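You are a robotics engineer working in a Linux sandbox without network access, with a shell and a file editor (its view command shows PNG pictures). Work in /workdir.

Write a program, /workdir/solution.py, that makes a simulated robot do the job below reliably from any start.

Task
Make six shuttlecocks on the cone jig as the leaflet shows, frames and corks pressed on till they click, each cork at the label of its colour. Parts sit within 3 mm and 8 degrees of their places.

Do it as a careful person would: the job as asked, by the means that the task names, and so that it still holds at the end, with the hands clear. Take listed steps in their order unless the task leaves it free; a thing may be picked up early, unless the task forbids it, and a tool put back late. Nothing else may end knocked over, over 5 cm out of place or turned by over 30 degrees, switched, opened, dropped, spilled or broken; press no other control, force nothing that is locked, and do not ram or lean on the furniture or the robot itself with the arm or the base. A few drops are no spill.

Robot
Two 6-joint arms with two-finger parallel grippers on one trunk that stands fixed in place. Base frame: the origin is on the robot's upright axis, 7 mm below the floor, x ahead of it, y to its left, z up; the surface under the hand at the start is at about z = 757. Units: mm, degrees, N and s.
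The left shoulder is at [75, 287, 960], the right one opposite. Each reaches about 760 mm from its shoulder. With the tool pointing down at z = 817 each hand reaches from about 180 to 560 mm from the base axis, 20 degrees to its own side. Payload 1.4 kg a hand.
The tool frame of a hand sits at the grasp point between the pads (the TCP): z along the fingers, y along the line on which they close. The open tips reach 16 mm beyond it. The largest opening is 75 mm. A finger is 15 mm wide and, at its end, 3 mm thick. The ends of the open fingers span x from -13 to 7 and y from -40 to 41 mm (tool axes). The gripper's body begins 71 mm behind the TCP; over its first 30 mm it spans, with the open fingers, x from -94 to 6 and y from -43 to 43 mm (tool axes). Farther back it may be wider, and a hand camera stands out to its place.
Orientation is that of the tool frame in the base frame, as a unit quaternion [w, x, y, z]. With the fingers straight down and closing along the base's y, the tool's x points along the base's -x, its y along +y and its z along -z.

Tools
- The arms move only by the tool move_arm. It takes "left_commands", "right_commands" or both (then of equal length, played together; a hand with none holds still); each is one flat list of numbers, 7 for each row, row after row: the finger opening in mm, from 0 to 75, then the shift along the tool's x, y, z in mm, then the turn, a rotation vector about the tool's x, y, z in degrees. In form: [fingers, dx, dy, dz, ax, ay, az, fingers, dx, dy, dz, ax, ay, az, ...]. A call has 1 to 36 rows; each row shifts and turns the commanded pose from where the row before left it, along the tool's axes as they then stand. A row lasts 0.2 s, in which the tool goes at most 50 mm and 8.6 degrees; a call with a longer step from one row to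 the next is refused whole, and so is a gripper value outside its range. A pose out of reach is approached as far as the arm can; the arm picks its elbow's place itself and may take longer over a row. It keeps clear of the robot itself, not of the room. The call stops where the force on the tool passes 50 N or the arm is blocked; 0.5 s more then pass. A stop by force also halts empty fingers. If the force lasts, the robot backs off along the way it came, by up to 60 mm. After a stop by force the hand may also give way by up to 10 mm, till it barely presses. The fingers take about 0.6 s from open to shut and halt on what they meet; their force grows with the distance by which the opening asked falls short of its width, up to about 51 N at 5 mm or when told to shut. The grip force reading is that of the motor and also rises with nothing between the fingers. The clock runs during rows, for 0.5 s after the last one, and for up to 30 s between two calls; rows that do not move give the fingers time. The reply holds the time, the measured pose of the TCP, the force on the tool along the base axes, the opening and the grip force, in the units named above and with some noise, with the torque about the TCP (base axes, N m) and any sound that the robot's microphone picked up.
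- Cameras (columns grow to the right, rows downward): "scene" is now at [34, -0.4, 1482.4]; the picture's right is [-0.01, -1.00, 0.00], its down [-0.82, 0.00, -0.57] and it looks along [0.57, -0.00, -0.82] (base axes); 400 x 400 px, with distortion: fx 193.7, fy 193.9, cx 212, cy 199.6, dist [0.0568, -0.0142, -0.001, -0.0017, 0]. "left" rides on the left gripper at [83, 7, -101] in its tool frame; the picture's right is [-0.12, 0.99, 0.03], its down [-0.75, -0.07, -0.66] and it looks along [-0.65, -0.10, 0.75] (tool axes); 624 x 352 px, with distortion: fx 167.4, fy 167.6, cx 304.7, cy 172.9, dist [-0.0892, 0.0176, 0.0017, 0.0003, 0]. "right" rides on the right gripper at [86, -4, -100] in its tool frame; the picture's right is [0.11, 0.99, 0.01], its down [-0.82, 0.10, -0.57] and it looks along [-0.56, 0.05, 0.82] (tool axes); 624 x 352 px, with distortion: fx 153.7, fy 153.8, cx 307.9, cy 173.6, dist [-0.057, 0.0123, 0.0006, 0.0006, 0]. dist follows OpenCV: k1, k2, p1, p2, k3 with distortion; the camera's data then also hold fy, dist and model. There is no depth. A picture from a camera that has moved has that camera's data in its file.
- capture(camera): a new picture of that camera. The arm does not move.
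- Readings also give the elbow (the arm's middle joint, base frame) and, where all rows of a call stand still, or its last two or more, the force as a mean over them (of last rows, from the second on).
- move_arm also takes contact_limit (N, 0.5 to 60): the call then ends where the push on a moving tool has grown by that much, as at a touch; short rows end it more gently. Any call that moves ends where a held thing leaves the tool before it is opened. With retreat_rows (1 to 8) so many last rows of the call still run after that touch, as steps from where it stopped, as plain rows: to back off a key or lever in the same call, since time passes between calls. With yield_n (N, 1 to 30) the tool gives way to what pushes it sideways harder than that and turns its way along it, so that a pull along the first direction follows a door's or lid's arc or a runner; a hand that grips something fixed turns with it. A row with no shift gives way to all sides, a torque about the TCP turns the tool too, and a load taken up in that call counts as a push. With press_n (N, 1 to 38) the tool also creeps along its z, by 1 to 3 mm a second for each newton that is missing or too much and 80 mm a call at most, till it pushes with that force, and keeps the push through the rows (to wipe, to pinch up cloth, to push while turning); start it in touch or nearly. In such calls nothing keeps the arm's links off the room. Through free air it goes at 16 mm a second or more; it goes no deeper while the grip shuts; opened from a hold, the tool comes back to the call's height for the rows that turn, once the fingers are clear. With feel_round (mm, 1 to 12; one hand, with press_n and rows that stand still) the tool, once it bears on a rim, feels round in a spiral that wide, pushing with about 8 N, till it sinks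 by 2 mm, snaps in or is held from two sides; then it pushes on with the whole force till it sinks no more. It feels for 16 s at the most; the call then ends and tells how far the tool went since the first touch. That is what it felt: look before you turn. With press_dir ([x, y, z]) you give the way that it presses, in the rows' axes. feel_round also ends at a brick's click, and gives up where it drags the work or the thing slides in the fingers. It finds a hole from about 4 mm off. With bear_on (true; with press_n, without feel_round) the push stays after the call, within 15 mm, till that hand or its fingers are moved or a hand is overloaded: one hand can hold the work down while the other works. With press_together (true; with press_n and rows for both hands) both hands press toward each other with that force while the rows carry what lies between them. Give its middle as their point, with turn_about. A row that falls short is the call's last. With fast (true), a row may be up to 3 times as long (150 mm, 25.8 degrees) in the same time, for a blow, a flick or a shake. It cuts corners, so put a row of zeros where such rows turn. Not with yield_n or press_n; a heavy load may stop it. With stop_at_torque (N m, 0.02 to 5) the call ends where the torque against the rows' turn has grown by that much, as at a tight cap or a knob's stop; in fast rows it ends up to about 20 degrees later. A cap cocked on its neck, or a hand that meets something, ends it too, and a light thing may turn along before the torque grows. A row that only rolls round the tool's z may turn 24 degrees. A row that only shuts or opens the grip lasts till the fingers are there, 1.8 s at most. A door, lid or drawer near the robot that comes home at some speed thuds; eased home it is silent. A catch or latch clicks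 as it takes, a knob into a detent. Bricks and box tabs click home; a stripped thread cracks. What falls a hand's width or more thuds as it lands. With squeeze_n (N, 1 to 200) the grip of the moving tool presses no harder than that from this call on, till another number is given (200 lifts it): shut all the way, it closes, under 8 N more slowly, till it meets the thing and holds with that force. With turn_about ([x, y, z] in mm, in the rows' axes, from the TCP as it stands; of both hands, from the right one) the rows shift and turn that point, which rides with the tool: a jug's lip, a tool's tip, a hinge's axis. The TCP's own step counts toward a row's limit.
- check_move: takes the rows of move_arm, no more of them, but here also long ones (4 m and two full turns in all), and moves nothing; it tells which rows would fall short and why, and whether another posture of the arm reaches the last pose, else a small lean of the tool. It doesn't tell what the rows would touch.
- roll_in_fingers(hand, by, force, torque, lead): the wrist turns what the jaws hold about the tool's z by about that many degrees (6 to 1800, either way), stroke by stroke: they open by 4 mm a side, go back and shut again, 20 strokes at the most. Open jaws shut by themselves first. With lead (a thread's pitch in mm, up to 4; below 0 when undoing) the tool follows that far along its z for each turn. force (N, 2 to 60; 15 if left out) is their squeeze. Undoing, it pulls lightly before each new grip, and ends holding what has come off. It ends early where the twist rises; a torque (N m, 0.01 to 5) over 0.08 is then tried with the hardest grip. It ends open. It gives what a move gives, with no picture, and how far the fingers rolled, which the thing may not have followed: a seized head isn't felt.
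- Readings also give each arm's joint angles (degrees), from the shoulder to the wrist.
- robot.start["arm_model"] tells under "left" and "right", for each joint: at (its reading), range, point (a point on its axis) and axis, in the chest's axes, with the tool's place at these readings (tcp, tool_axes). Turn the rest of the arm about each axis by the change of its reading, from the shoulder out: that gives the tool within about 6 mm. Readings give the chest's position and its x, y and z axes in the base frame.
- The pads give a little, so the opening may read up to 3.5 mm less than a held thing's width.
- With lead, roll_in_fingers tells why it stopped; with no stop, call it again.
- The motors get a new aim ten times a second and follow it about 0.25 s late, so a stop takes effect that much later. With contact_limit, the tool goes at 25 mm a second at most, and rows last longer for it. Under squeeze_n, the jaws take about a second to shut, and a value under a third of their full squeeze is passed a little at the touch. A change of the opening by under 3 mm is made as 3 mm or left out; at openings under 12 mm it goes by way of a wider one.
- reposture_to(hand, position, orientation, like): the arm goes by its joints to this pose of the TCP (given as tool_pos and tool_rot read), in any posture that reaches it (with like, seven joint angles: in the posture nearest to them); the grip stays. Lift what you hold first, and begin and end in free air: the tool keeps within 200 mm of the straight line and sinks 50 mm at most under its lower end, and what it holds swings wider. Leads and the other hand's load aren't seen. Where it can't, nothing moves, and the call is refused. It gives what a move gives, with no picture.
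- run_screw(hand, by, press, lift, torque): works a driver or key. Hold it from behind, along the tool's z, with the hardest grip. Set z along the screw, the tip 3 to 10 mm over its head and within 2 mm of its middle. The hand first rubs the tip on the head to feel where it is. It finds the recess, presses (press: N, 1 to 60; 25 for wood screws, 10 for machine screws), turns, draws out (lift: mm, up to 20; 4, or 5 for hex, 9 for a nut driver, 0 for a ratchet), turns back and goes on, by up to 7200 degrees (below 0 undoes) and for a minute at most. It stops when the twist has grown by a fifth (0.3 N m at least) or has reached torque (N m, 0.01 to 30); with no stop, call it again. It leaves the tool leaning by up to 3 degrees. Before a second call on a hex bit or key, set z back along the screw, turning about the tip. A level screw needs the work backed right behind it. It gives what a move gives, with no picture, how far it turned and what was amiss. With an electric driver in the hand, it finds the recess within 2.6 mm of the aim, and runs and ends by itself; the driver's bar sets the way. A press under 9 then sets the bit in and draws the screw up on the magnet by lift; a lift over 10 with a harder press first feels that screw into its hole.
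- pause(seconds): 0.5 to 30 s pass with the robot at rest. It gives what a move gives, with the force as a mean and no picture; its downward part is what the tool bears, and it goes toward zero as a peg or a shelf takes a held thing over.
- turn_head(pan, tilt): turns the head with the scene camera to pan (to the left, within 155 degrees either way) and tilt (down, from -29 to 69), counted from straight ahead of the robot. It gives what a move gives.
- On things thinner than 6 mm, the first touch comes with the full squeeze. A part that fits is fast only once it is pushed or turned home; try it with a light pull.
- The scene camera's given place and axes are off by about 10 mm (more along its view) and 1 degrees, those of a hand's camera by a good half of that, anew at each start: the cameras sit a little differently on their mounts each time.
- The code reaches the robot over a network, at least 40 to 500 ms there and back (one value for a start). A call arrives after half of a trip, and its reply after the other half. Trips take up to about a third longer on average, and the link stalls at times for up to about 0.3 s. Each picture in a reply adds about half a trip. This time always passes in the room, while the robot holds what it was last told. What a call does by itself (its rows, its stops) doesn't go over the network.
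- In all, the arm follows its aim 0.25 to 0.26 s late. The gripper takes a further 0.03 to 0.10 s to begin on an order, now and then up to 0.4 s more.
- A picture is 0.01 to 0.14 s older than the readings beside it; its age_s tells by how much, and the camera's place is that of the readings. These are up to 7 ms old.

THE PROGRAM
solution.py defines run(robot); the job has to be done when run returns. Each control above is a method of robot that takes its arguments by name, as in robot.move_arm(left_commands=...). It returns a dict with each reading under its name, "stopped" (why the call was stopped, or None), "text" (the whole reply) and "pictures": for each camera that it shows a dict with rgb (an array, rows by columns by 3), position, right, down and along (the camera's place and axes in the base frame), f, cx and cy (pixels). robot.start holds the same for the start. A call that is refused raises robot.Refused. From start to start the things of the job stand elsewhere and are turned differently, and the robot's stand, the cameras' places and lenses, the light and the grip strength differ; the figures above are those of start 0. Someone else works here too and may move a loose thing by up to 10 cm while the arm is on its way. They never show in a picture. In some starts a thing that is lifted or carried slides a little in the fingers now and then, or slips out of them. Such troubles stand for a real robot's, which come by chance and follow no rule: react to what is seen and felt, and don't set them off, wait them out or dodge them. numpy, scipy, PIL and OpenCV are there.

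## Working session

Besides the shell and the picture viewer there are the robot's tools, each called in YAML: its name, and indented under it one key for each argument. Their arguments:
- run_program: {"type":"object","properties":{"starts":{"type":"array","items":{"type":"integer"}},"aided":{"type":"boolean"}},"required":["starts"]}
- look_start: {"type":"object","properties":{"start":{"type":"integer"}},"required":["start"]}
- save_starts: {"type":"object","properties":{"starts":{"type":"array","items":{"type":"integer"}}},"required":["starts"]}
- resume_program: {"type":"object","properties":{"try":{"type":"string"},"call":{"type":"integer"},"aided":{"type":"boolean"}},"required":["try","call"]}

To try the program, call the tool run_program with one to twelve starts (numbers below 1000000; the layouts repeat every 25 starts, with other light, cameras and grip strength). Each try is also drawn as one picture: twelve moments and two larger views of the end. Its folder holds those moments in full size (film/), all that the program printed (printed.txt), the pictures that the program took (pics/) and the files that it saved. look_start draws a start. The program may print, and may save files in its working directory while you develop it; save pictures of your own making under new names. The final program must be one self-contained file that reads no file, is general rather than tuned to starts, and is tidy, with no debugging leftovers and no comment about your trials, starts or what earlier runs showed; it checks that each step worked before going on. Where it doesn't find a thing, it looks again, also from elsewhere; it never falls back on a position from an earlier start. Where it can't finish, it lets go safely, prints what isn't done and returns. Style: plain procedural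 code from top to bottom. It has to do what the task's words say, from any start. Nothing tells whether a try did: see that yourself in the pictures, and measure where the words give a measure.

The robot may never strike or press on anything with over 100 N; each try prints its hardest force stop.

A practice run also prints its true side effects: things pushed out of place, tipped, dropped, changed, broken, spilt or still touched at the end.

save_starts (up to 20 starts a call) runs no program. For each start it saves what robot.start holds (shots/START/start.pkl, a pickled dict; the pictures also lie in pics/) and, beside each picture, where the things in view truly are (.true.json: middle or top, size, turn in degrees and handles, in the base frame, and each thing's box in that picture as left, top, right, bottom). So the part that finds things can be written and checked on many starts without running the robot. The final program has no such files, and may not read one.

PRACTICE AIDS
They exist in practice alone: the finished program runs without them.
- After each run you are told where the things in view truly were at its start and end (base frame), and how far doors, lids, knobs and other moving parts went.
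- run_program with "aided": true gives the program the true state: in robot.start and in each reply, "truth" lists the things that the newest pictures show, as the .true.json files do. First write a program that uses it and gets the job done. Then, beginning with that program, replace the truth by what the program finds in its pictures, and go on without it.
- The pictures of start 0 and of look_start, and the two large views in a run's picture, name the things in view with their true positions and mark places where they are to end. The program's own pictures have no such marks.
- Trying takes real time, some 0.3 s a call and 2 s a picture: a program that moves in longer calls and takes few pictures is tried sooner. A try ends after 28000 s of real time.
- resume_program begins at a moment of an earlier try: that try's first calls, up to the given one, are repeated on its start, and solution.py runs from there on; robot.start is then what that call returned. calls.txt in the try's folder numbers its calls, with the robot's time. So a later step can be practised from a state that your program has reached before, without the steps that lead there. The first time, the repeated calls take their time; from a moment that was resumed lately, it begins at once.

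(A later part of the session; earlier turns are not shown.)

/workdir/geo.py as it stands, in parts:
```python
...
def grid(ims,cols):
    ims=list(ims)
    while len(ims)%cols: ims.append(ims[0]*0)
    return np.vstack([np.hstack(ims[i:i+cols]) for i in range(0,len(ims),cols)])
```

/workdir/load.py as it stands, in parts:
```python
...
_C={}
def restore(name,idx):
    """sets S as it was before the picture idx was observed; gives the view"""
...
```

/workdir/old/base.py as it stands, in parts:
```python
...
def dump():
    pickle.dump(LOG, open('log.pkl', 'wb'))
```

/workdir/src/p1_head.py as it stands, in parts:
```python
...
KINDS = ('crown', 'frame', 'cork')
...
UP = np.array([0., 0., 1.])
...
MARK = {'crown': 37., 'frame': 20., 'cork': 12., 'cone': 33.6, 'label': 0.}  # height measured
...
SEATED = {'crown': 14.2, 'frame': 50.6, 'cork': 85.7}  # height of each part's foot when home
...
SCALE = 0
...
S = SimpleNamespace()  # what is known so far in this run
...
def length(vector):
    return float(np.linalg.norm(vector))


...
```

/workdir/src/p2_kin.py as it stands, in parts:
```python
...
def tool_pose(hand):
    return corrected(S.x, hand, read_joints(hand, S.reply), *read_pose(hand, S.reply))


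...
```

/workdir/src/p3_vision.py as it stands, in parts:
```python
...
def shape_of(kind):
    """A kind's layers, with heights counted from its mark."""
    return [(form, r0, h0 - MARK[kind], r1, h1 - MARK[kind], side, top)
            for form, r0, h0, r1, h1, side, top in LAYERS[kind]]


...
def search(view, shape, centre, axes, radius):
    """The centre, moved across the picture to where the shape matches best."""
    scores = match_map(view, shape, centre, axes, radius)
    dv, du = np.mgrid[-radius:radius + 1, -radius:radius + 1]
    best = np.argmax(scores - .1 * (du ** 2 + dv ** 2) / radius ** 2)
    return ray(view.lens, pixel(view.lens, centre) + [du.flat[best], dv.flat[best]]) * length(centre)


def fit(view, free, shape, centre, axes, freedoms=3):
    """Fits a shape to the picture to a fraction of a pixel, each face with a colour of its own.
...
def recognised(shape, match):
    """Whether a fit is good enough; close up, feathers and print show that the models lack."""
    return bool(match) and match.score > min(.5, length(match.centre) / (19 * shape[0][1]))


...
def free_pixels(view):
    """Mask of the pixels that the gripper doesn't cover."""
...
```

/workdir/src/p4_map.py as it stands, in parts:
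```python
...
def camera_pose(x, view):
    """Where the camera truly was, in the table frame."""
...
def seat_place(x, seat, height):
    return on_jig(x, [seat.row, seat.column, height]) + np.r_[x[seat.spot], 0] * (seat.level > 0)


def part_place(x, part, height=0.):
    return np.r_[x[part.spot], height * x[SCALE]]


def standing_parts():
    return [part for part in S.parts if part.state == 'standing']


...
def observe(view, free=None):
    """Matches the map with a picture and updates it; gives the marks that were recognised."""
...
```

```bash
cd /workdir && cat src/p8_job.py; cat b.sh xr.py dev.py ed.py nn.sh
```

```text
# ---------------------------------------------------------------- looking around

def park(hand):
    if S.busy == hand:
        place = np.array([260., 320. if hand == 'left' else -400., 310.])
        move(hand, *route(hand, (place, tool_axes(bearing(hand, place), 25.))))
        S.busy = None


def travel(hand, goal, fine=True):
    """Takes a hand over the table to a pose, with the other one out of its way."""
    if S.busy not in (None, hand):
        park(S.busy)
    S.busy = hand
    return move(hand, *route(hand, goal), fine=fine)


def look(hand):
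    """Takes a picture with a hand's camera and brings the map and the held part up to date."""
    view = capture(hand)
    free = free_pixels(view)
    if S.held:
        follow_held(view, free)
    return observe(view, free)


def held_in_camera(hand):
    """The held part's shape, and its centre and axes in the frame of the hand's camera."""
    held, (place, axes) = S.held, mount_of(hand, S.x[ARM[hand]][MOUNT])
    mark = held.foot + MARK[held.part.kind] * S.x[SCALE] * held.axes[:, 2]
    return shape_of(held.part.kind), (mark - place) @ axes, axes.T @ held.axes


def follow_held(view, free):
    """Notes how far the held part has slid along the fingers, and masks it in the picture."""
    held, outward = S.held, mount_of(view.camera, S.x[ARM[view.camera]][MOUNT])[1][2]
    slide = max(np.arange(-3, 10, .25), key=lambda slide: (
        likeness_to(held.imprint, view, (held.slid + slide) * outward) - max(.02 * slide, -.08 * slide)))
    if abs(slide) > .6:
        say('SLID', slide)
        held.slid += slide
        held.foot[2] += slide
    hide(free, outline(view.lens, *held_in_camera(view.camera)))


def measure_held(hand):
    """Corrects the place of a part that has just been gripped, and notes how it looks there."""
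    view, held = capture(hand), S.held
    shape, centre, axes = held_in_camera(hand)
    match = fit(view, free_pixels(view), shape, centre, axes, 2)
    clear = held.part.kind == 'cork' or unit(centre) @ axes[:, 2] < -.17
    if clear and match and match.score > .15 and length(match.centre - centre) < 3:
        spread = axes @ np.diag([1., .5, .3]) ** 2 @ axes.T
        noise = .2 ** 2 * np.eye(3) + np.outer(centre, centre)
        change = spread @ np.linalg.solve(spread + noise, match.centre - centre)
        held.foot += mount_of(hand, S.x[ARM[hand]][MOUNT])[1] @ change
        say('  held', match.score, change @ axes)
    else:
        say('HELD UNFIT', match and match.score, match and (match.centre - centre) @ axes)
    held.imprint = take_imprint(view, *held_in_camera(hand))


def overview():
    """Looks for the lost parts with the head camera, both arms out of its view."""
    park(S.busy or 'left')
    view = capture('scene')
    observe(view)
    x_low, x_high, y_low = 170, 860, -680
    spots = [spot for spot in spot_parts(view, whiteness(view))
             if spot[0] > .55 and x_low < spot[2][0] < x_high and spot[2][1] > y_low]
    for part in standing_parts():
        near = [spot for spot in spots if length(spot[2][:2] - S.x[part.spot]) < 14]
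        spots = [spot for spot in spots if not any(spot is other for other in near)]
        if not near:
            part.state = 'lost'
    for kind in KINDS:
        lost = [part for part in S.parts if part.kind == kind and part.state == 'lost']
        for part, spot in zip(lost, [spot for spot in spots if spot[1] == kind]):
            enter(part, spot[2], 30.)
            part.hue = np.zeros(3)
    observe(view)
    return view


def survey():
    """Maps the table from the head, then from each hand, which also measures the arms' errors."""
    for hand in HANDS:
        place = np.array([260., 320. if hand == 'left' else -400., 310.])
        move(hand, (place, tool_axes(bearing(hand, place), 25.)))
    for pan, tilt in ((0, 58), (8, 52), (-8, 62)):
        S.reply = S.robot.turn_head(pan=pan, tilt=tilt)
        view = capture('scene')
        if find_jig(view):
            break
    else:
        return False
    find_surroundings(view)
    overview()
    for hand in HANDS:
        views, S.busy = [], hand
        for x, y, z, tilt, swing in ((400, 250, 210, 10, -15), (420, 100, 170, 10, 0),
                                     (330, 150, 130, 20, 25), (430, 300, 130, 5, -20)):
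            place = np.array([x, y * SIDE[hand], z], float)
            move(hand, (place, tool_axes(bearing(hand, place) + swing * SIDE[hand], tilt)))
            views.append(capture(hand))
        S.x[ARM[hand]][MOUNT] = find_mount(hand, views)
        for hand_view in views:
            observe(hand_view)
        park(hand)
    find_surroundings(view)
    overview()
    return True


# ---------------------------------------------------------------- handling the parts

def off_by(hand, pose):
    return tool_pose(hand)[0] - pose[0]


def holding(hand):
    return S.reply[hand + '_opening'] > .6 * S.held.width


def sees(hand, part):
    return any(mark.part is part for mark in look(hand))


def visit(hand, part, tilt, yaw):
    """Brings the open hand over a part; tells whether the part is still there."""
    S.opening[hand] = OPEN_WIDTH['crown'] * S.x[SCALE]
    pose = grip_pose(hand, part.kind, part_place(S.x, part), tilt, yaw)
    height = max(35., HEIGHT[part.kind] + 45 - camera_height(hand, pose))
    back = rot([0, 0, np.radians(bearing(hand, pose[0]))])[:, 0] * (spare_reach(hand, *raised(pose, height)) < 5)
    travel(hand, (pose[0] + height * UP - 12 * back, pose[1]))
    S.P[part.spot, part.spot] += 4 * np.eye(2)
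    if sees(hand, part):
        return True
    loosen(part.spot, 8.)
    if not sees(hand, part):
        part.state = 'lost'
    return part.state == 'standing'


def pick(hand, part, tilt, yaw):
    """Grips a standing part and lifts it a little; tells whether the hand has it."""
    def grip():
        return grip_pose(hand, kind, part_place(S.x, part), tilt, yaw)

    kind, scale, colour = part.kind, S.x[SCALE], colour_of(part.hue)
    if not visit(hand, part, tilt, yaw) or colour_of(part.hue) != colour:
        return False
    S.opening[hand] = OPEN_WIDTH[kind] * scale
    for _ in range(4):
        move(hand, raised(grip(), 20. if kind == 'cork' else 13.), step=10., fine=True)
        look(hand)
        if part.misses > 1:
            part.state = 'lost'
            return False
        if not part.misses and length(off_by(hand, grip())[:2]) < 1.5:
            break
    rests = kind != 'crown' and camera_height(hand, grip()) > 1
    if rests:
        touch_down(hand, grip(), TIP_CORNER)
    else:
        command(hand, glide(hand, as_read(hand, *grip())[0] - S.aim[hand][0]) + [as_read(hand, *grip())])
        for _ in range(3):
            if abs(off_by(hand, grip())[2]) > 1.5:
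                move(hand, grip(), fine=True)
    off, (place, axes) = off_by(hand, grip()), tool_pose(hand)
    say('pick', kind, hand, tilt, part_place(S.x, part)[:2], 'off', off)
    if off[2] < 3:
        shut(hand, SQUEEZE[kind])
    width = S.reply[hand + '_opening']
    if abs(width - GRIP_WIDTH[kind] * scale) > 2.5:
        say('BAD WIDTH', width)
        set_opening(hand, OPEN_WIDTH[kind] * scale)
        move(hand, raised(grip(), 35.), step=10.)
        loosen(part.spot, 5.)
        part.failures += 1
        return False
    foot = (part_place(S.x, part) - place) @ axes * [1, 0, 1]
    part.state = 'held'
    S.held = SimpleNamespace(part=part, width=width, foot=foot, slid=0.,
                             axes=axes.T @ rot([0, 0, np.radians(yaw_of(axes))]))
    measure_held(hand)
    move(hand, raised((place, axes), 25.), step=10.)
    return True


def carry_pose(foot, yaw):
    """The tool's pose that has the held part upright with its foot at a place."""
    axes = rot([0, 0, np.radians(yaw)]) @ S.held.axes.T
    return foot - axes @ S.held.foot, axes


def let_go(hand):
    """Opens the hand and rises straight off the part."""
    kind, S.held = S.held.part.kind, None
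    set_opening(hand, max(OPEN_WIDTH[kind], 36.) * S.x[SCALE])
    pose = tool_pose(hand)
    move(hand, raised(pose, 18.), aloft(hand, pose[0] + 35 * UP, yaw_of(pose[1]), tilt_of(pose[1])), step=12.)


def lose_held(hand):
    say('LOST', S.held.part.kind, S.reply['stopped'])
    S.held.part.state = 'lost'
    let_go(hand)


def set_down(hand, foot, yaw):
    """Stands the held part on the table."""
    part = S.held.part
    travel(hand, carry_pose(foot + 25 * UP, yaw))
    if not holding(hand):
        return lose_held(hand)
    look(hand)
    move(hand, carry_pose(foot + 9 * UP, yaw), step=10., fine=True)
    touch_down(hand, carry_pose(foot - UP, yaw), S.held.foot)
    place, axes = tool_pose(hand)
    enter(part, place + axes @ S.held.foot, 3.)
    let_go(hand)
    say('set down', foot, sees(hand, part))


def home_pose(seat, yaw):
    return carry_pose(seat_place(S.x, seat, SEATED[S.held.part.kind]), yaw)


def peck(hand, seat, yaw, aside):
    """Lowers the held part lightly onto its seat; gives its height over where it belongs."""
    perched = PERCHED[S.held.part.kind] * S.x[SCALE]
    look(hand)
    for _ in range(3):
        place, axes = home_pose(seat, yaw)
        move(hand, (place + aside + (perched + 4.5) * UP, axes), step=8., fine=True)
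        look(hand)
        if length((off_by(hand, home_pose(seat, yaw)) - aside)[:2]) < .9:
            break
    place, axes = home_pose(seat, yaw)
    say('  hover', off_by(hand, (place, axes)) @ rot([0, 0, np.radians(yaw)]))
    touch_down(hand, (place + aside + (perched - 2) * UP, axes), S.held.foot)
    return off_by(hand, (place, axes))[2] / S.x[SCALE]


def press(hand):
    """Pushes the held part straight down, harder and harder; tells whether it clicked."""
    q, start = read_joints(hand, S.reply), tool_pose(hand)
    down = strain(hand, q, S.held.foot, -UP)
    outward = strain(hand, q, S.held.foot, rot([0, 0, q[0]])[:, 0])
    for force in PRESS_FORCES:
        lean = max(force * down[3] - WRIST_STRAIN, 0) / -outward[3]
        pushed = command(hand, [forward(hand, q + force * down + lean * outward)] * 3, step=12.)
        if not pushed or S.clicks > 0 or length(off_by(hand, start)) > 7 + .6 * force:
            break
    say('  press', force, S.clicks > 0, off_by(hand, start), S.reply.get(hand + '_mean force'), lean, S.reply['stopped'])
    if pushed:
        command(hand, [forward(hand, q + share * (force * down + lean * outward)) for share in (.75, .5, .25, 0, 0)])
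    return S.clicks > 0


def insert(hand, seat, yaw):
    """Tries places around a seat till the held part sinks in, and presses it home."""
    kind, heights, presses = S.held.part.kind, [], 0
    travel(hand, raised(home_pose(seat, yaw), 44. if kind == 'crown' else 24.))
    S.clicks = 0
    for ahead, left in PECKS:
        if presses == 3 or not holding(hand):
            break
        heights.append(peck(hand, seat, yaw, rot([0, 0, np.radians(yaw)]) @ [ahead, left, 0]))
        say('  peck', len(heights) - 1, off_by(hand, home_pose(seat, yaw)) @ rot([0, 0, np.radians(yaw)]) / S.x[SCALE])
        if holding(hand) and (S.clicks or heights[-1] < max(ENTERED[kind], min(max(heights) - 2.4, PERCHED[kind]))):
            if kind == 'crown' or press(hand):
                return True
            presses += 1
            move(hand, raised(home_pose(seat, yaw), 16.), step=8., fine=True)
    return False


def fit_part(hand, seat, yaw):
    """Puts the held part on a seat, or else back on the table."""
    part = S.held.part
    if insert(hand, seat, yaw):
        part.state = 'fitted'
        seat.level += 1
        let_go(hand)
        say('fitted', part.kind, seat.row, seat.column, [round(m.fit.score, 2) for m in look(hand) if m.seat is seat])
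    elif holding(hand):
        seat.failures += 1
        set_down(hand, *(free_spot(hand, tilt_of(tool_pose(hand)[1]), part, hand) or (part_place(S.x, part), yaw)))
    else:
        lose_held(hand)


def relay(part, picks, taker):
    """Moves a part to a place from which the taker can fit it."""
    for hand, tilt in sorted(picks, key=picks.get)[:4]:
        spot = free_spot(hand, tilt, part, taker)
        if spot:
            if pick(hand, part, tilt, picks[hand, tilt][1]):
                set_down(hand, *spot)
            return
    part.failures += 1


def work_step():
    """Does the next piece of work in the leaflet's order; tells whether there was any."""
    seats = [seat for seat in S.seats if seat.level < len(KINDS) and seat.failures < 3]
    if not seats:
        return False
    level = min(seat.level for seat in seats)
    seats = [seat for seat in seats if seat.level == level]
    if any(part.state == 'lost' and part.failures < 2 or part.state == 'standing' and part.misses > 4 for part in S.parts):
        say('OVERVIEW', [(part.kind, part.state, part.misses, S.x[part.spot]) for part in S.parts if part.state == 'lost' or part.misses > 4])
        for part in S.parts:
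            part.failures += .5 * (part.state == 'lost')
        overview()
        for part in S.parts:
            part.misses = 0
    parts = [part for part in standing_parts() if part.kind == KINDS[level] and part.failures < 4]
    for part in parts:
        if part.kind == 'cork' and not colour_of(part.hue):
            picks = ways_to_part(part)
            part.failures += .5
            if picks:
                hand, tilt = min(picks, key=picks.get)
                visit(hand, part, tilt, picks[hand, tilt][1])
                return True
    choice = choose(parts, seats) if parts else None
    if not choice:
        for seat in seats:
            seat.failures += 1
        return True
    part, seat, picks, drops = choice
    direct = {key: picks[key][0] + drops[key][0] for key in picks if key in drops}
    if direct:
        hand, tilt = min(direct, key=direct.get)
        if pick(hand, part, tilt, picks[hand, tilt][1]):
            fit_part(hand, seat, drops[hand, tilt][1])
    elif drops:
        relay(part, picks, min(drops, key=drops.get)[0])
    else:
        seat.failures += 1
    return True


def run(robot):
    begin(robot)
    if not survey():
        print('Not done: the cone jig was not found.')
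        return
    for _ in range(90):
        if not work_step():
            break
    park(S.busy or 'left')
    for seat in S.seats:
        if seat.level < len(KINDS):
            print('Not done: the %s cone at the %s label lacks: %s.' % (
                'far' if seat.row > 0 else 'near', colour_of(S.label_hues[seat.column]), ', '.join(KINDS[seat.level:])))
#!/bin/bash
cd /workdir; cat src/p*.py dev.py "$@" > solution.py; python3 -c "import solution"
run = harness(run)
# ---------------------------------------------------------------- development harness
import pickle, traceback, time
np.set_printoptions(suppress=True, linewidth=200, precision=1)
class Rec:
    def __init__(s, robot):
        s.robot, s.start, s.Refused, s.log, s.truth = robot, robot.start, robot.Refused, [], None
        s.note('start', {}, robot.start)
    def note(s, name, kw, r):
        d = dict(r); d['pictures'] = {c: {k: v for k, v in p.items() if k != 'rgb'} for c, p in (r.get('pictures') or {}).items()}
        if r.get('truth'): s.truth = r['truth']
        s.log.append((name, kw, d))
        if r.get('stopped'): say('STOP', r['stopped'][:70])
        if name == 'move_arm' and 'out of reach' in r['text']: say('REACH')
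        heard = r.get('text', '').partition('heard')[2][:30].split('\n')[0]
        if heard and 'snap' not in heard: say('HEARD', heard)
    def __getattr__(s, name):
        def call(**kw):
            r = getattr(s.robot, name)(**kw); s.note(name, kw, r); return r
        return call
NOTES, SNAPS = [], {}
def say(*a):
    NOTES.append('[%d] ' % (len(S.robot.log) - 1) + ' '.join('%.2f' % v if isinstance(v, (float, np.floating)) else str(v) for v in a))
_capture = capture
def capture(camera):
    view = _capture(camera)
    SNAPS[len(S.robot.log) - 1] = pickle.dumps({k: v for k, v in vars(S).items() if k not in ('robot', 'lens')})
    return view
def harness(main):
    def run(robot):
        rec = Rec(robot); t0 = time.time()
        try: main(rec)
        except Exception: NOTES.append(traceback.format_exc()); print(NOTES[-1][-600:])
        say('END', time.time() - t0, time.process_time())
        pickle.dump(rec.log, open('log.pkl', 'wb')); pickle.dump(SNAPS, open('snaps.pkl', 'wb')); open('notes.txt', 'w').write('\n'.join(NOTES) + '\n')
    return run
def sub(f,a,b):
    f=__import__('glob').glob('/workdir/src/'+f+'*')[0] if f[0]=='p' else f
    s=open(f).read(); assert s.count(a)==1,(f,s.count(a),a); open(f,'w').write(s.replace(a,b))
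def cut(f,a,b,new):
    import glob; f=glob.glob('/workdir/src/'+f+'*')[0]; s=open(f).read(); i=s.index(a); j=s.index(b,i) if b else len(s); open(f,'w').write(s[:i]+new+s[j:])
#!/bin/bash
# unusual notes only
/workdir/n.sh $1 | sed "s/[][,()']//g; s/  */ /g" | grep -vE '^[0-9]+ (peck 0|hover|held|fitted|pick|press [0-9.]+ True|set down.*True)' | cut -c1-${2:-130}
```

```bash
cd /workdir && cp -r src old/src020b && ls; ls -d */ | head -50; cat n.sh load.py m.py ov.py; ls tries 2>/dev/null | tail -15
```

```text
b.sh
dev.py
ds
ds.py
ed.py
geo.py
load.py
m.py
mk.py
mont.py
n.sh
nn.sh
old
ov.py
pics
rp.py
runs
shots
solution.py
src
st1.py
start0
t12.py
t13.py
t14.py
t15.py
t16.py
t17.py
t18.py
t20.py
t21.py
t22.py
t23.py
t24.py
t25.py
t26.py
t27.py
t28.py
t29.py
t30.py
t31.py
t32.py
t33.py
t34.py
t35.py
t36.py
t37.py
t38.py
t39.py
t40.py
t41.py
t42.py
t43.py
tr.py
v
x0.py
x1.py
x2.py
x20.py
x21.py
x3.py
x4.py
x5.py
x6.py
xr.py
ds/
old/
pics/
runs/
shots/
src/
start0/
v/
#!/bin/bash
sed 's/array//g; s/np.float64//g; s/\.0\b//g; s/  */ /g' /workdir/runs/$1/notes.txt | cut -c1-${2:-220}
import glob
for _f in sorted(glob.glob('/workdir/src/p*.py')): exec(compile(open(_f).read(),_f,'exec'))
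from geo import log, shots, save, grid, start
np.set_printoptions(suppress=True,linewidth=200)
KIND={'feather crown':'crown','nylon frame':'frame'}
class Replay:
    def __init__(s,d): s.start=d
    def capture(s,camera): return s.d
def view_of(d):
    S.robot.d=d; S.reply=d; return capture(list(d['pictures'])[0])
import pickle
def rlog(name): return pickle.load(open(glob.glob(f'/workdir/runs/{name}/log.pkl')[0],'rb'))
def commands(L,h):
    p,R=read_pose(h,L[0][2]); out=[]
    for i,(n,kw,d) in enumerate(L):
        if n=='move_arm' and h+'_commands' in kw:
            for r in np.reshape(kw[h+'_commands'],(-1,7)): p=p+R@r[1:4].round(1); R=R@rot(np.radians(r[4:].round(2)))
            out.append((i,p,R,d))
    return out
def plot(series,w=300,hh=130,title='',ylim=None):
    im=np.full((hh,w,3),255,np.uint8); A=np.concatenate([np.asarray(s,float) for s in series]); lo,hi=ylim or (A.min(),A.max()+1e-9)
    Y=lambda v:int(hh-5-(v-lo)/(hi-lo)*(hh-10))
    cv2.line(im,(0,Y(0)),(w,Y(0)),(200,200,200))
    for s,c in zip(series,[(200,0,0),(0,0,220),(0,150,0),(0,0,0),(200,120,0),(150,0,150)]):
        pts=np.array([[int(3+i*(w-6)/max(len(s)-1,1)),Y(v)] for i,v in enumerate(s)],np.int32); cv2.polylines(im,[pts],False,c,1,cv2.LINE_AA)
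        for p in pts: cv2.circle(im,tuple(map(int,p)),1,c,-1)
    cv2.putText(im,'%s %.2f..%.2f'%(title,lo,hi),(3,10),0,.35,(0,0,0)); cv2.rectangle(im,(0,0),(w-1,hh-1),(0,0,0)); return im
import os
def picfiles(name,L=None):
    D=os.path.dirname(glob.glob(f'/workdir/runs/{name}/log.pkl')[0]); L=L or rlog(name)
    fs=sorted([f for f in glob.glob(D+'/pics/*.png') if '/000_' not in f],key=lambda f:int(f.split('/')[-1].split('_')[0]))
    idx=[i for i,(n,kw,d) in enumerate(L) if n=='capture']
    assert len(idx)==len(fs),(len(idx),len(fs))
    return dict(zip(idx,fs))
def jac(h,q):
    p,R=forward(h,q); return np.array([np.r_[(forward(h,q+d)[0]-p)/1000,turn_of(forward(h,q+d)[1]@R.T)]*1e5 for d in np.eye(6)*1e-5]).T
_C={}
def restore(name,idx):
    """sets S as it was before the picture idx was observed; gives the view"""
    if name not in _C:
        _C.clear(); D=os.path.dirname(glob.glob(f'/workdir/runs/{name}/log.pkl')[0]); L=rlog(name); _C[name]=L,picfiles(name,L),pickle.load(open(D+'/snaps.pkl','rb')); S.lens={}
    L,P,SN=_C[name]
    if idx is None: return sorted(SN)
    vars(S).update(pickle.loads(SN[idx])); keep=S.reply
    d=dict(L[idx][2]); c=L[idx][1]['camera']; d['pictures']={c:dict(d['pictures'][c],rgb=cv2.imread(P[idx])[...,::-1])}
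    S.robot=Replay(L[0][2]); S.robot.d=d
    S.reply=next(L[j][2] for j in range(idx,-1,-1) if L[j][0]!='capture'); v=capture(c); S.reply=keep; return v
# python3 m.py RUN scale cols idx,a-b [crop]
exec(open('/workdir/load.py').read())
import sys
def mont(run,sc,sel,crop):
    P=picfiles(run); ims=[]
    for part in sel.split(','):
        a,b=(part.split('-')*2)[:2] if '-' not in part else part.split('-')
        for i in P:
            if int(a)<=i<=int(b):
                im=cv2.imread(P[i]); im=im[::-1,::-1] if 'scene' not in P[i] else cv2.resize(im[90:316],(624,352),interpolation=cv2.INTER_CUBIC)
                if crop: im=im[crop[1]:crop[3],crop[0]:crop[2]]
                im=cv2.resize(im,None,fx=sc,fy=sc,interpolation=cv2.INTER_CUBIC); cv2.putText(im,str(i),(3,14),0,.5,(0,255,255),1); ims.append(im)
    return ims
a=sys.argv; crop=list(map(int,a[5].split(','))) if len(a)>5 else None
cv2.imwrite('/workdir/v/a.png',grid([im for r,s in zip(a[1].split('+'),a[4].split('+')) for im in mont(r,float(a[2]),s,crop)],int(a[3])))
# python3 ov.py scale cols RUN:idx,idx ... [crop]
exec(open('/workdir/load.py').read())
import sys
np.set_printoptions(precision=1)
_update=update
def update(view,marks):
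    global LAST; LAST=marks; return _update(view,marks)
def overlay(n,i,sc,quiet=False):
    v=restore(n,i); before=tool_pose(v.camera)[0] if v.camera!='scene' else 0; f=free_pixels(v)
    if S.held and v.camera!='scene': follow_held(v,f)
    f0=f.copy(); ag=observe(v,f)
    im=cv2.resize(v.rgb[...,::-1].astype(np.uint8),None,fx=sc,fy=sc,interpolation=cv2.INTER_CUBIC)
    def hull(shape,c,a,col): cv2.polylines(im,[cv2.convexHull(np.round(((outline(v.lens,shape,c,a)+.5)*sc-.5)*8).astype(np.int32))],True,col,1,cv2.LINE_AA,3)
    eye,ax=camera_pose(S.x,v); txt=[]
    for m in LAST:
        c=(mark_places(S.x,[m])[0]-eye)@ax; hull(m.shape,c,ax.T@rot([0,0,S.x[JIG][2]]),(0,255,0) if any(m is a for a in ag) else (0,0,255))
        r=m.fit.centre-c; txt.append('%s%d d%.0f s%.2f r%.1f/%.1f'%(m.shape[0][0][:2],len(m.shape),length(c),m.fit.score,length(np.cross(r,unit(c))),r@unit(c)))
    if S.held and v.camera!='scene':
        p,R=tool_pose(v.camera); k=S.held.part.kind; hull(shape_of(k),(p+R@(S.held.foot+MARK[k]*S.x[0]*S.held.axes[:,2])-eye)@ax,ax.T@R@S.held.axes,(255,255,0))
    if not quiet: print(n,i,'moved',(tool_pose(v.camera)[0]-before) if v.camera!='scene' else '','; '.join(txt))
    return im[::-1,::-1] if v.camera!='scene' else im
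if __name__=='__main__':
    sc=float(sys.argv[1]); crop=[int(int(v)*sc) for v in sys.argv[-1].split(',')] if ':' not in sys.argv[-1] else None; ims=[]
    for a in sys.argv[3:]:
        if ':' in a:
            n,I=a.split(':')
            for i in I.split(','):
                im=overlay(n,int(i),sc); im=(im[crop[1]:crop[3],crop[0]:crop[2]] if crop else im).copy(); cv2.putText(im,n[4:]+':'+i,(3,14),0,.5,(0,255,255)); ims.append(im)
    cv2.imwrite('/workdir/v/a.png',grid(ims,int(sys.argv[2])))
```

View /workdir/start0/pics/000_scene.png

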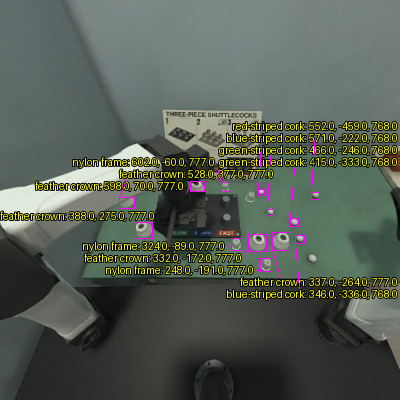

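```bash
cd /workdir && cat t42.py; ls runs | tr '\n' ' '; cat > t44.py <<'E'
exec(open('/workdir/load.py').read())
ims=[]
for n in ['020_start11','020_start15','020_start19','020_start10']:
    I=restore(n,None); L=_C[n][0]; P=_C[n][1]
    i=[i for i in I if L[i][1]['camera']=='scene'][2]
    ims.append(cv2.resize(cv2.imread(P[i])[90:330],None,fx=1.7,fy=1.7,interpolation=cv2.INTER_CUBIC))
cv2.imwrite('v/a.png',grid(ims,2))
E
python3 t44.py
```

```text
exec(open('/workdir/tr.py').read().split("if __name__")[0])
ims=[]
for n in sys.argv[1:]:
    L,SN=load_run(n); I=[i for i in sorted(SN) if L[i][1]['camera']=='scene']; v=restore(n,I[2]); find_surroundings(v); w=whiteness(v); eye,ax=camera_pose(S.x,v)
    P=pixel(v.lens,(np.array([[230,520,0],[230,-500,0],[850,0,0]])-eye)@ax).astype(int); sl=slice(P[2,1],P[:2,1].max()),slice(max(P[0,0],0),P[1,0])
    sp=spot_parts(v,w); print(n,[(round(a,2),k,*p[:2].astype(int).tolist()) for a,k,p in sp[15:]],[sum(s[1]==k and s[0]>.55 for s in sp) for k in KINDS])
    for im in (v.rgb[...,::-1].astype(np.uint8),np.dstack([np.clip(w*150,0,255),np.clip(w*150+60*split_table(v)[0],0,255),np.clip(w*150,0,255)]).astype(np.uint8)): ims.append(cv2.resize(im[sl],(560,280),interpolation=cv2.INTER_CUBIC))
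cv2.imwrite('v/a.png',grid(ims,2))
002_start1 004_start1 005_start1 006_start0 006_start1 006_start2 006_start3 006_start4 006_start5 006_start6 006_start7 007_start4 007_start6 008_start0 009_start0 009_start4 009_start6 010_start0 011_start4 012_start6 013_start0 013_start4 014_start6 015_start1 015_start6 016_start0 016_start1 016_start2 016_start3 016_start4 016_start5 016_start7 016_start8 017_start1 017_start16 017_start18 017_start19 017_start23 017_start3 017_start5 017_start8 018_start18 018_start23 019_start23 020_start10 020_start11 020_start12 020_start13 020_start14 020_start15 020_start17 020_start18 020_start19 020_start23 020_start3 020_start9 
```

View /workdir/v/a.png

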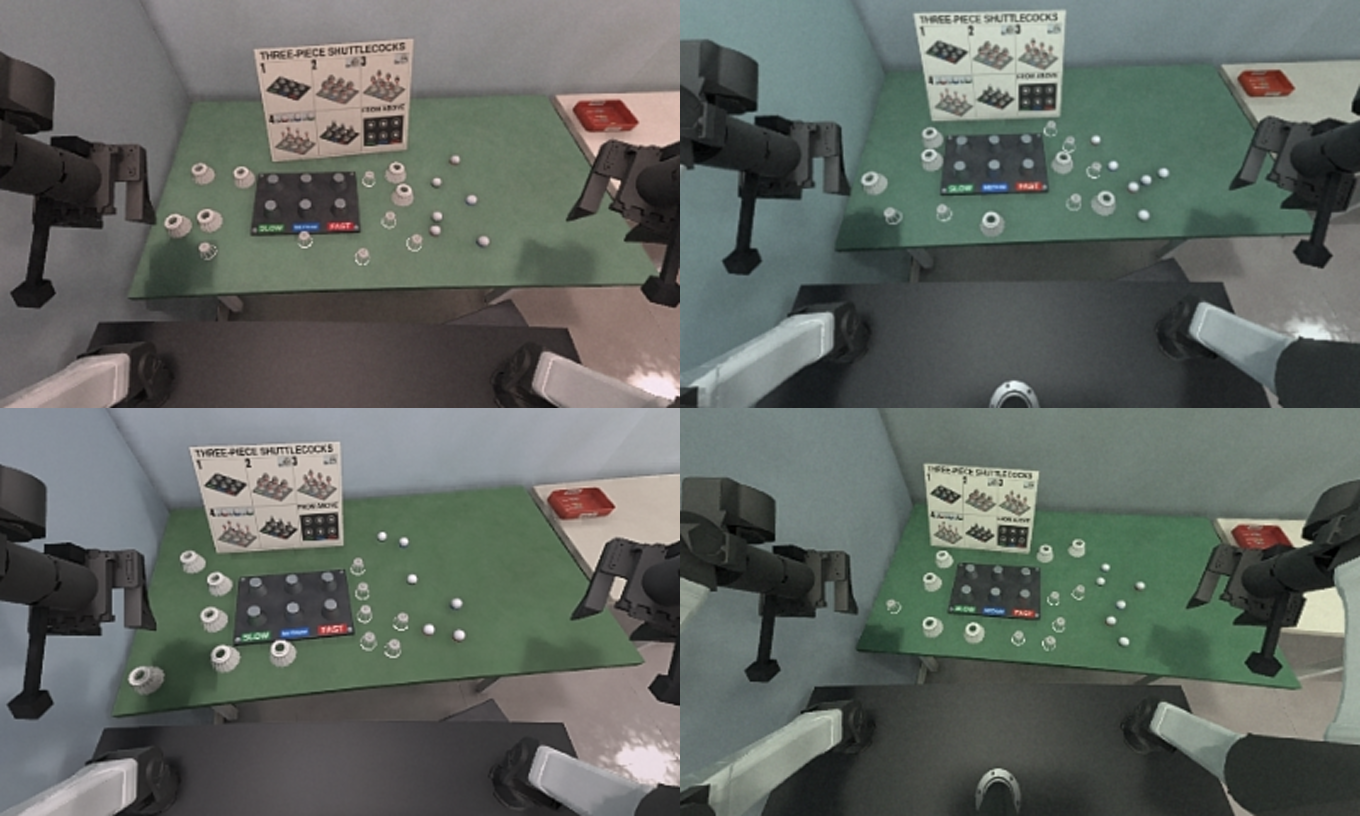

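```bash
cd /workdir && cat > t45.py <<'E'
exec(open('/workdir/load.py').read())
import sys,re,collections
def probe(view,free,kind,foot,radius):
    eye,axes=camera_pose(S.x,view); shape=shape_of(kind)
    centre=(foot+MARK[kind]*S.x[SCALE]*UP-eye)@axes
    m=fit(view,free,shape,search(view,shape,centre,axes.T,int(radius*view.lens.f/length(centre))+1),axes.T)
    if not m: return None
    return m.score,axes@(m.centre-centre),recognised(shape,m),length(centre)
R=collections.defaultdict(list); T=collections.defaultdict(list)
for n in sys.argv[1:]:
    I=restore(n,None); L=_C[n][0]; notes=open(f'runs/{n}/notes.txt').read().split('\n')
    last=0
    for l in notes:
        m=re.match(r'\[(\d+)\] (pick|fitted|set down) (\S+)',l)
        if not m: continue
        i=int(m[1])
        if m[2]=='pick':
            J=[j for j in I if last<j<i and L[j][1]['camera']!='scene' and j>30]
            if not J: continue
            j=J[0]; v=restore(n,j); p=tool_pose(v.camera)[0]
            part=min(standing_parts(),key=lambda q:length(S.x[q.spot]-p[:2])); observe(v)
            if part.misses or part.kind!=m[3]: continue
            for k in KINDS: R[part.kind,k].append((n,j,probe(v,free_pixels(v),k,part_place(S.x,part)+[4,-5,0],18)))
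        else:
            last=i
            if m[2]=='fitted':
                v=restore(n,i); p=tool_pose(v.camera)[0]; observe(v)
                row,col=map(float,l.split()[3:5]); seat=[s for s in S.seats if s.row==row and s.column==col][0]
                for k in KINDS: T[seat.level,k].append((n,i,probe(v,free_pixels(v),k,seat_place(S.x,seat,SEATED[k]),3)))
pickle.dump((dict(R),dict(T)),open('v/t45_%s.pkl'%sys.argv[1],'wb'))
E
(python3 t45.py 020_start9 020_start10 020_start11 020_start12 020_start13 020_start14 & python3 t45.py 020_start15 020_start17 020_start18 020_start19 020_start23 020_start3; wait)
cat > t46.py <<'E'
import pickle,glob,numpy as np,collections
np.set_printoptions(precision=2,suppress=True,linewidth=200)
for w in (0,1):
    A=collections.defaultdict(list)
    for f in glob.glob('/workdir/v/t45_*.pkl'):
        for k,v in pickle.load(open(f,'rb'))[w].items(): A[k]+=v
    for k in sorted(A):
        v=[a for a in A[k] if a[2]]; s=np.array([a[2][0] for a in v]); d=np.array([a[2][1] for a in v])
        print(k,len(v),'/',len(A[k]),'score',np.percentile(s,[0,5,50,95,100]),'rec',sum(a[2][2] for a in v),'dz',np.percentile(d[:,2],[0,5,50,95,100]).round(1),'dist',int(np.median([a[2][3] for a in v]))) if v else print(k,'none')
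E
python3 t46.py
```

```text
Still running in the background as job /tmp/bash_jobs.1000/38f2d4435581 (pid 6366).
```

```bash
cat /tmp/bash_jobs.1000/38f2d4435581/stdout /tmp/bash_jobs.1000/38f2d4435581/stderr; env | grep -i -E 'omp|blas'
```

```text
('cork', 'cork') 97 / 97 score [0.81 0.84 0.9  0.94 0.95] rec 97 dz [-1.3 -0.7  0.1  0.9  1.3] dist 159
('cork', 'crown') 97 / 97 score [-0.01  0.01  0.07  0.39  0.58] rec 13 dz [-22.6 -16.9  -5.1  12.2  17.6] dist 144
('cork', 'frame') 97 / 97 score [0.05 0.1  0.26 0.81 0.84] rec 35 dz [-20.8 -20.1   0.9   9.2  10.2] dist 155
('crown', 'cork') 67 / 67 score [0.06 0.09 0.18 0.27 0.36] rec 0 dz [-7.  -3.4  0.8  7.9 15. ] dist 178
('crown', 'crown') 67 / 67 score [0.4  0.46 0.66 0.76 0.79] rec 67 dz [-3.4 -2.  -0.7  0.5  1. ] dist 160
('crown', 'frame') 67 / 67 score [0.05 0.07 0.1  0.18 0.25] rec 0 dz [-11.7  -9.9   1.3  16.9  18.8] dist 172
('frame', 'cork') 73 / 73 score [0.18 0.26 0.45 0.6  0.69] rec 25 dz [-1.8  1.8 11.9 16.8 19.8] dist 185
('frame', 'crown') 73 / 73 score [0.06 0.08 0.13 0.21 0.36] rec 1 dz [-16.5 -13.5  -8.    4.4   7.3] dist 167
('frame', 'frame') 73 / 73 score [0.45 0.53 0.7  0.81 0.87] rec 73 dz [-1.4 -1.1 -0.3  0.5  1.3] dist 178
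(1, 'cork') 72 / 72 score [0.   0.01 0.04 0.18 0.24] rec 0 dz [-4.  -3.2 -0.5  3.5  6.1] dist 132
(1, 'crown') 72 / 72 score [0.41 0.51 0.66 0.76 0.8 ] rec 72 dz [-1.9 -1.  -0.   0.6  1.2] dist 160
(1, 'frame') 72 / 72 score [0.12 0.15 0.24 0.35 0.41] rec 2 dz [-5.3 -1.5  0.6  2.3  3.4] dist 148
(2, 'cork') 72 / 72 score [0.07 0.09 0.16 0.26 0.36] rec 0 dz [-8.5 -6.7 -3.6 -1.2  0.6] dist 158
(2, 'crown') 72 / 72 score [0.28 0.31 0.46 0.6  0.66] rec 70 dz [-0.4  0.1  1.1  2.4  3.1] dist 191
(2, 'frame') 72 / 72 score [0.32 0.39 0.54 0.67 0.7 ] rec 60 dz [0.3 1.  2.8 3.7 4.2] dist 176
(3, 'cork') 72 / 72 score [0.52 0.59 0.77 0.86 0.92] rec 72 dz [-2.1 -1.6 -0.1  0.9  1.5] dist 165
(3, 'crown') 72 / 72 score [0.23 0.26 0.37 0.47 0.51] rec 51 dz [-0.5 -0.1  1.1  3.8  4.5] dist 200
(3, 'frame') 72 / 72 score [0.29 0.32 0.41 0.48 0.52] rec 6 dz [-1.9  0.7  2.9  4.6 15.1] dist 184
```

```bash
cd /workdir && sed -i '1i import os; os.environ["OMP_NUM_THREADS"]=os.environ["OPENBLAS_NUM_THREADS"]="1"' load.py && cat > t47.py <<'E'
exec(open('/workdir/load.py').read())
import collections
cv2.setNumThreads(1); np.set_printoptions(precision=2)
A=collections.defaultdict(dict); B=[]
for f in glob.glob('/workdir/v/t45_*.pkl'):
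    R,T=pickle.load(open(f,'rb'))
    for (t,k),v in R.items():
        for n,j,r in v: A[t,n,j][k]=r
    B+=[(n,i,l) for (l,k),v in T.items() if k=='cork' and l<3 for n,i,_ in v]
for pen in (0,.02,.04):
    M=collections.defaultdict(list)
    for (t,n,j),d in A.items():
        s={k:r[0]-pen*abs(r[1][2]) for k,r in d.items()}; M[t].append(s[t]-max(s[k] for k in s if k!=t))
    print(pen,{t:np.sort(m)[:4] for t,m in M.items()})
out=collections.defaultdict(list)
for n,i,l in sorted(B):
    v=restore(n,i); p=tool_pose(v.camera)[0]; seat=min(S.seats,key=lambda s:length((seat_place(S.x,s,0)-p)[:2]))
    eye,axes=camera_pose(S.x,v); shape=shape_of('frame')[2:]
    c=(seat_place(S.x,seat,SEATED['frame']+MARK['frame'])-eye)@axes
    m=fit(v,free_pixels(v),shape,search(v,shape,c,axes.T,4),axes.T,2)
    out[l].append((m.score,length(m.centre-c)) if m else (-1,0))
for l in out: print(l,np.percentile(out[l],[0,5,25,50,75,95,100],axis=0).T)
E
time python3 t47.py
```

```text
0 {'crown': array([0.23, 0.25, 0.27, 0.28]), 'frame': array([0.12, 0.14, 0.15, 0.16]), 'cork': array([0.05, 0.06, 0.07, 0.08])}
0.02 {'crown': array([0.24, 0.26, 0.28, 0.28]), 'frame': array([0.23, 0.25, 0.27, 0.29]), 'cork': array([0.43, 0.43, 0.44, 0.44])}
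0.04 {'crown': array([0.2 , 0.23, 0.27, 0.29]), 'frame': array([0.25, 0.26, 0.29, 0.34]), 'cork': array([0.57, 0.6 , 0.6 , 0.62])}
1 [[0.01 0.04 0.12 0.18 0.26 0.36 0.44]
 [0.03 0.55 1.04 1.66 2.94 4.   4.47]]
2 [[0.63 0.72 0.83 0.88 0.9  0.94 0.96]
 [0.05 0.13 0.45 0.74 1.03 1.84 2.57]]
real	0m6.991s
user	0m6.575s
sys	0m0.232s
```

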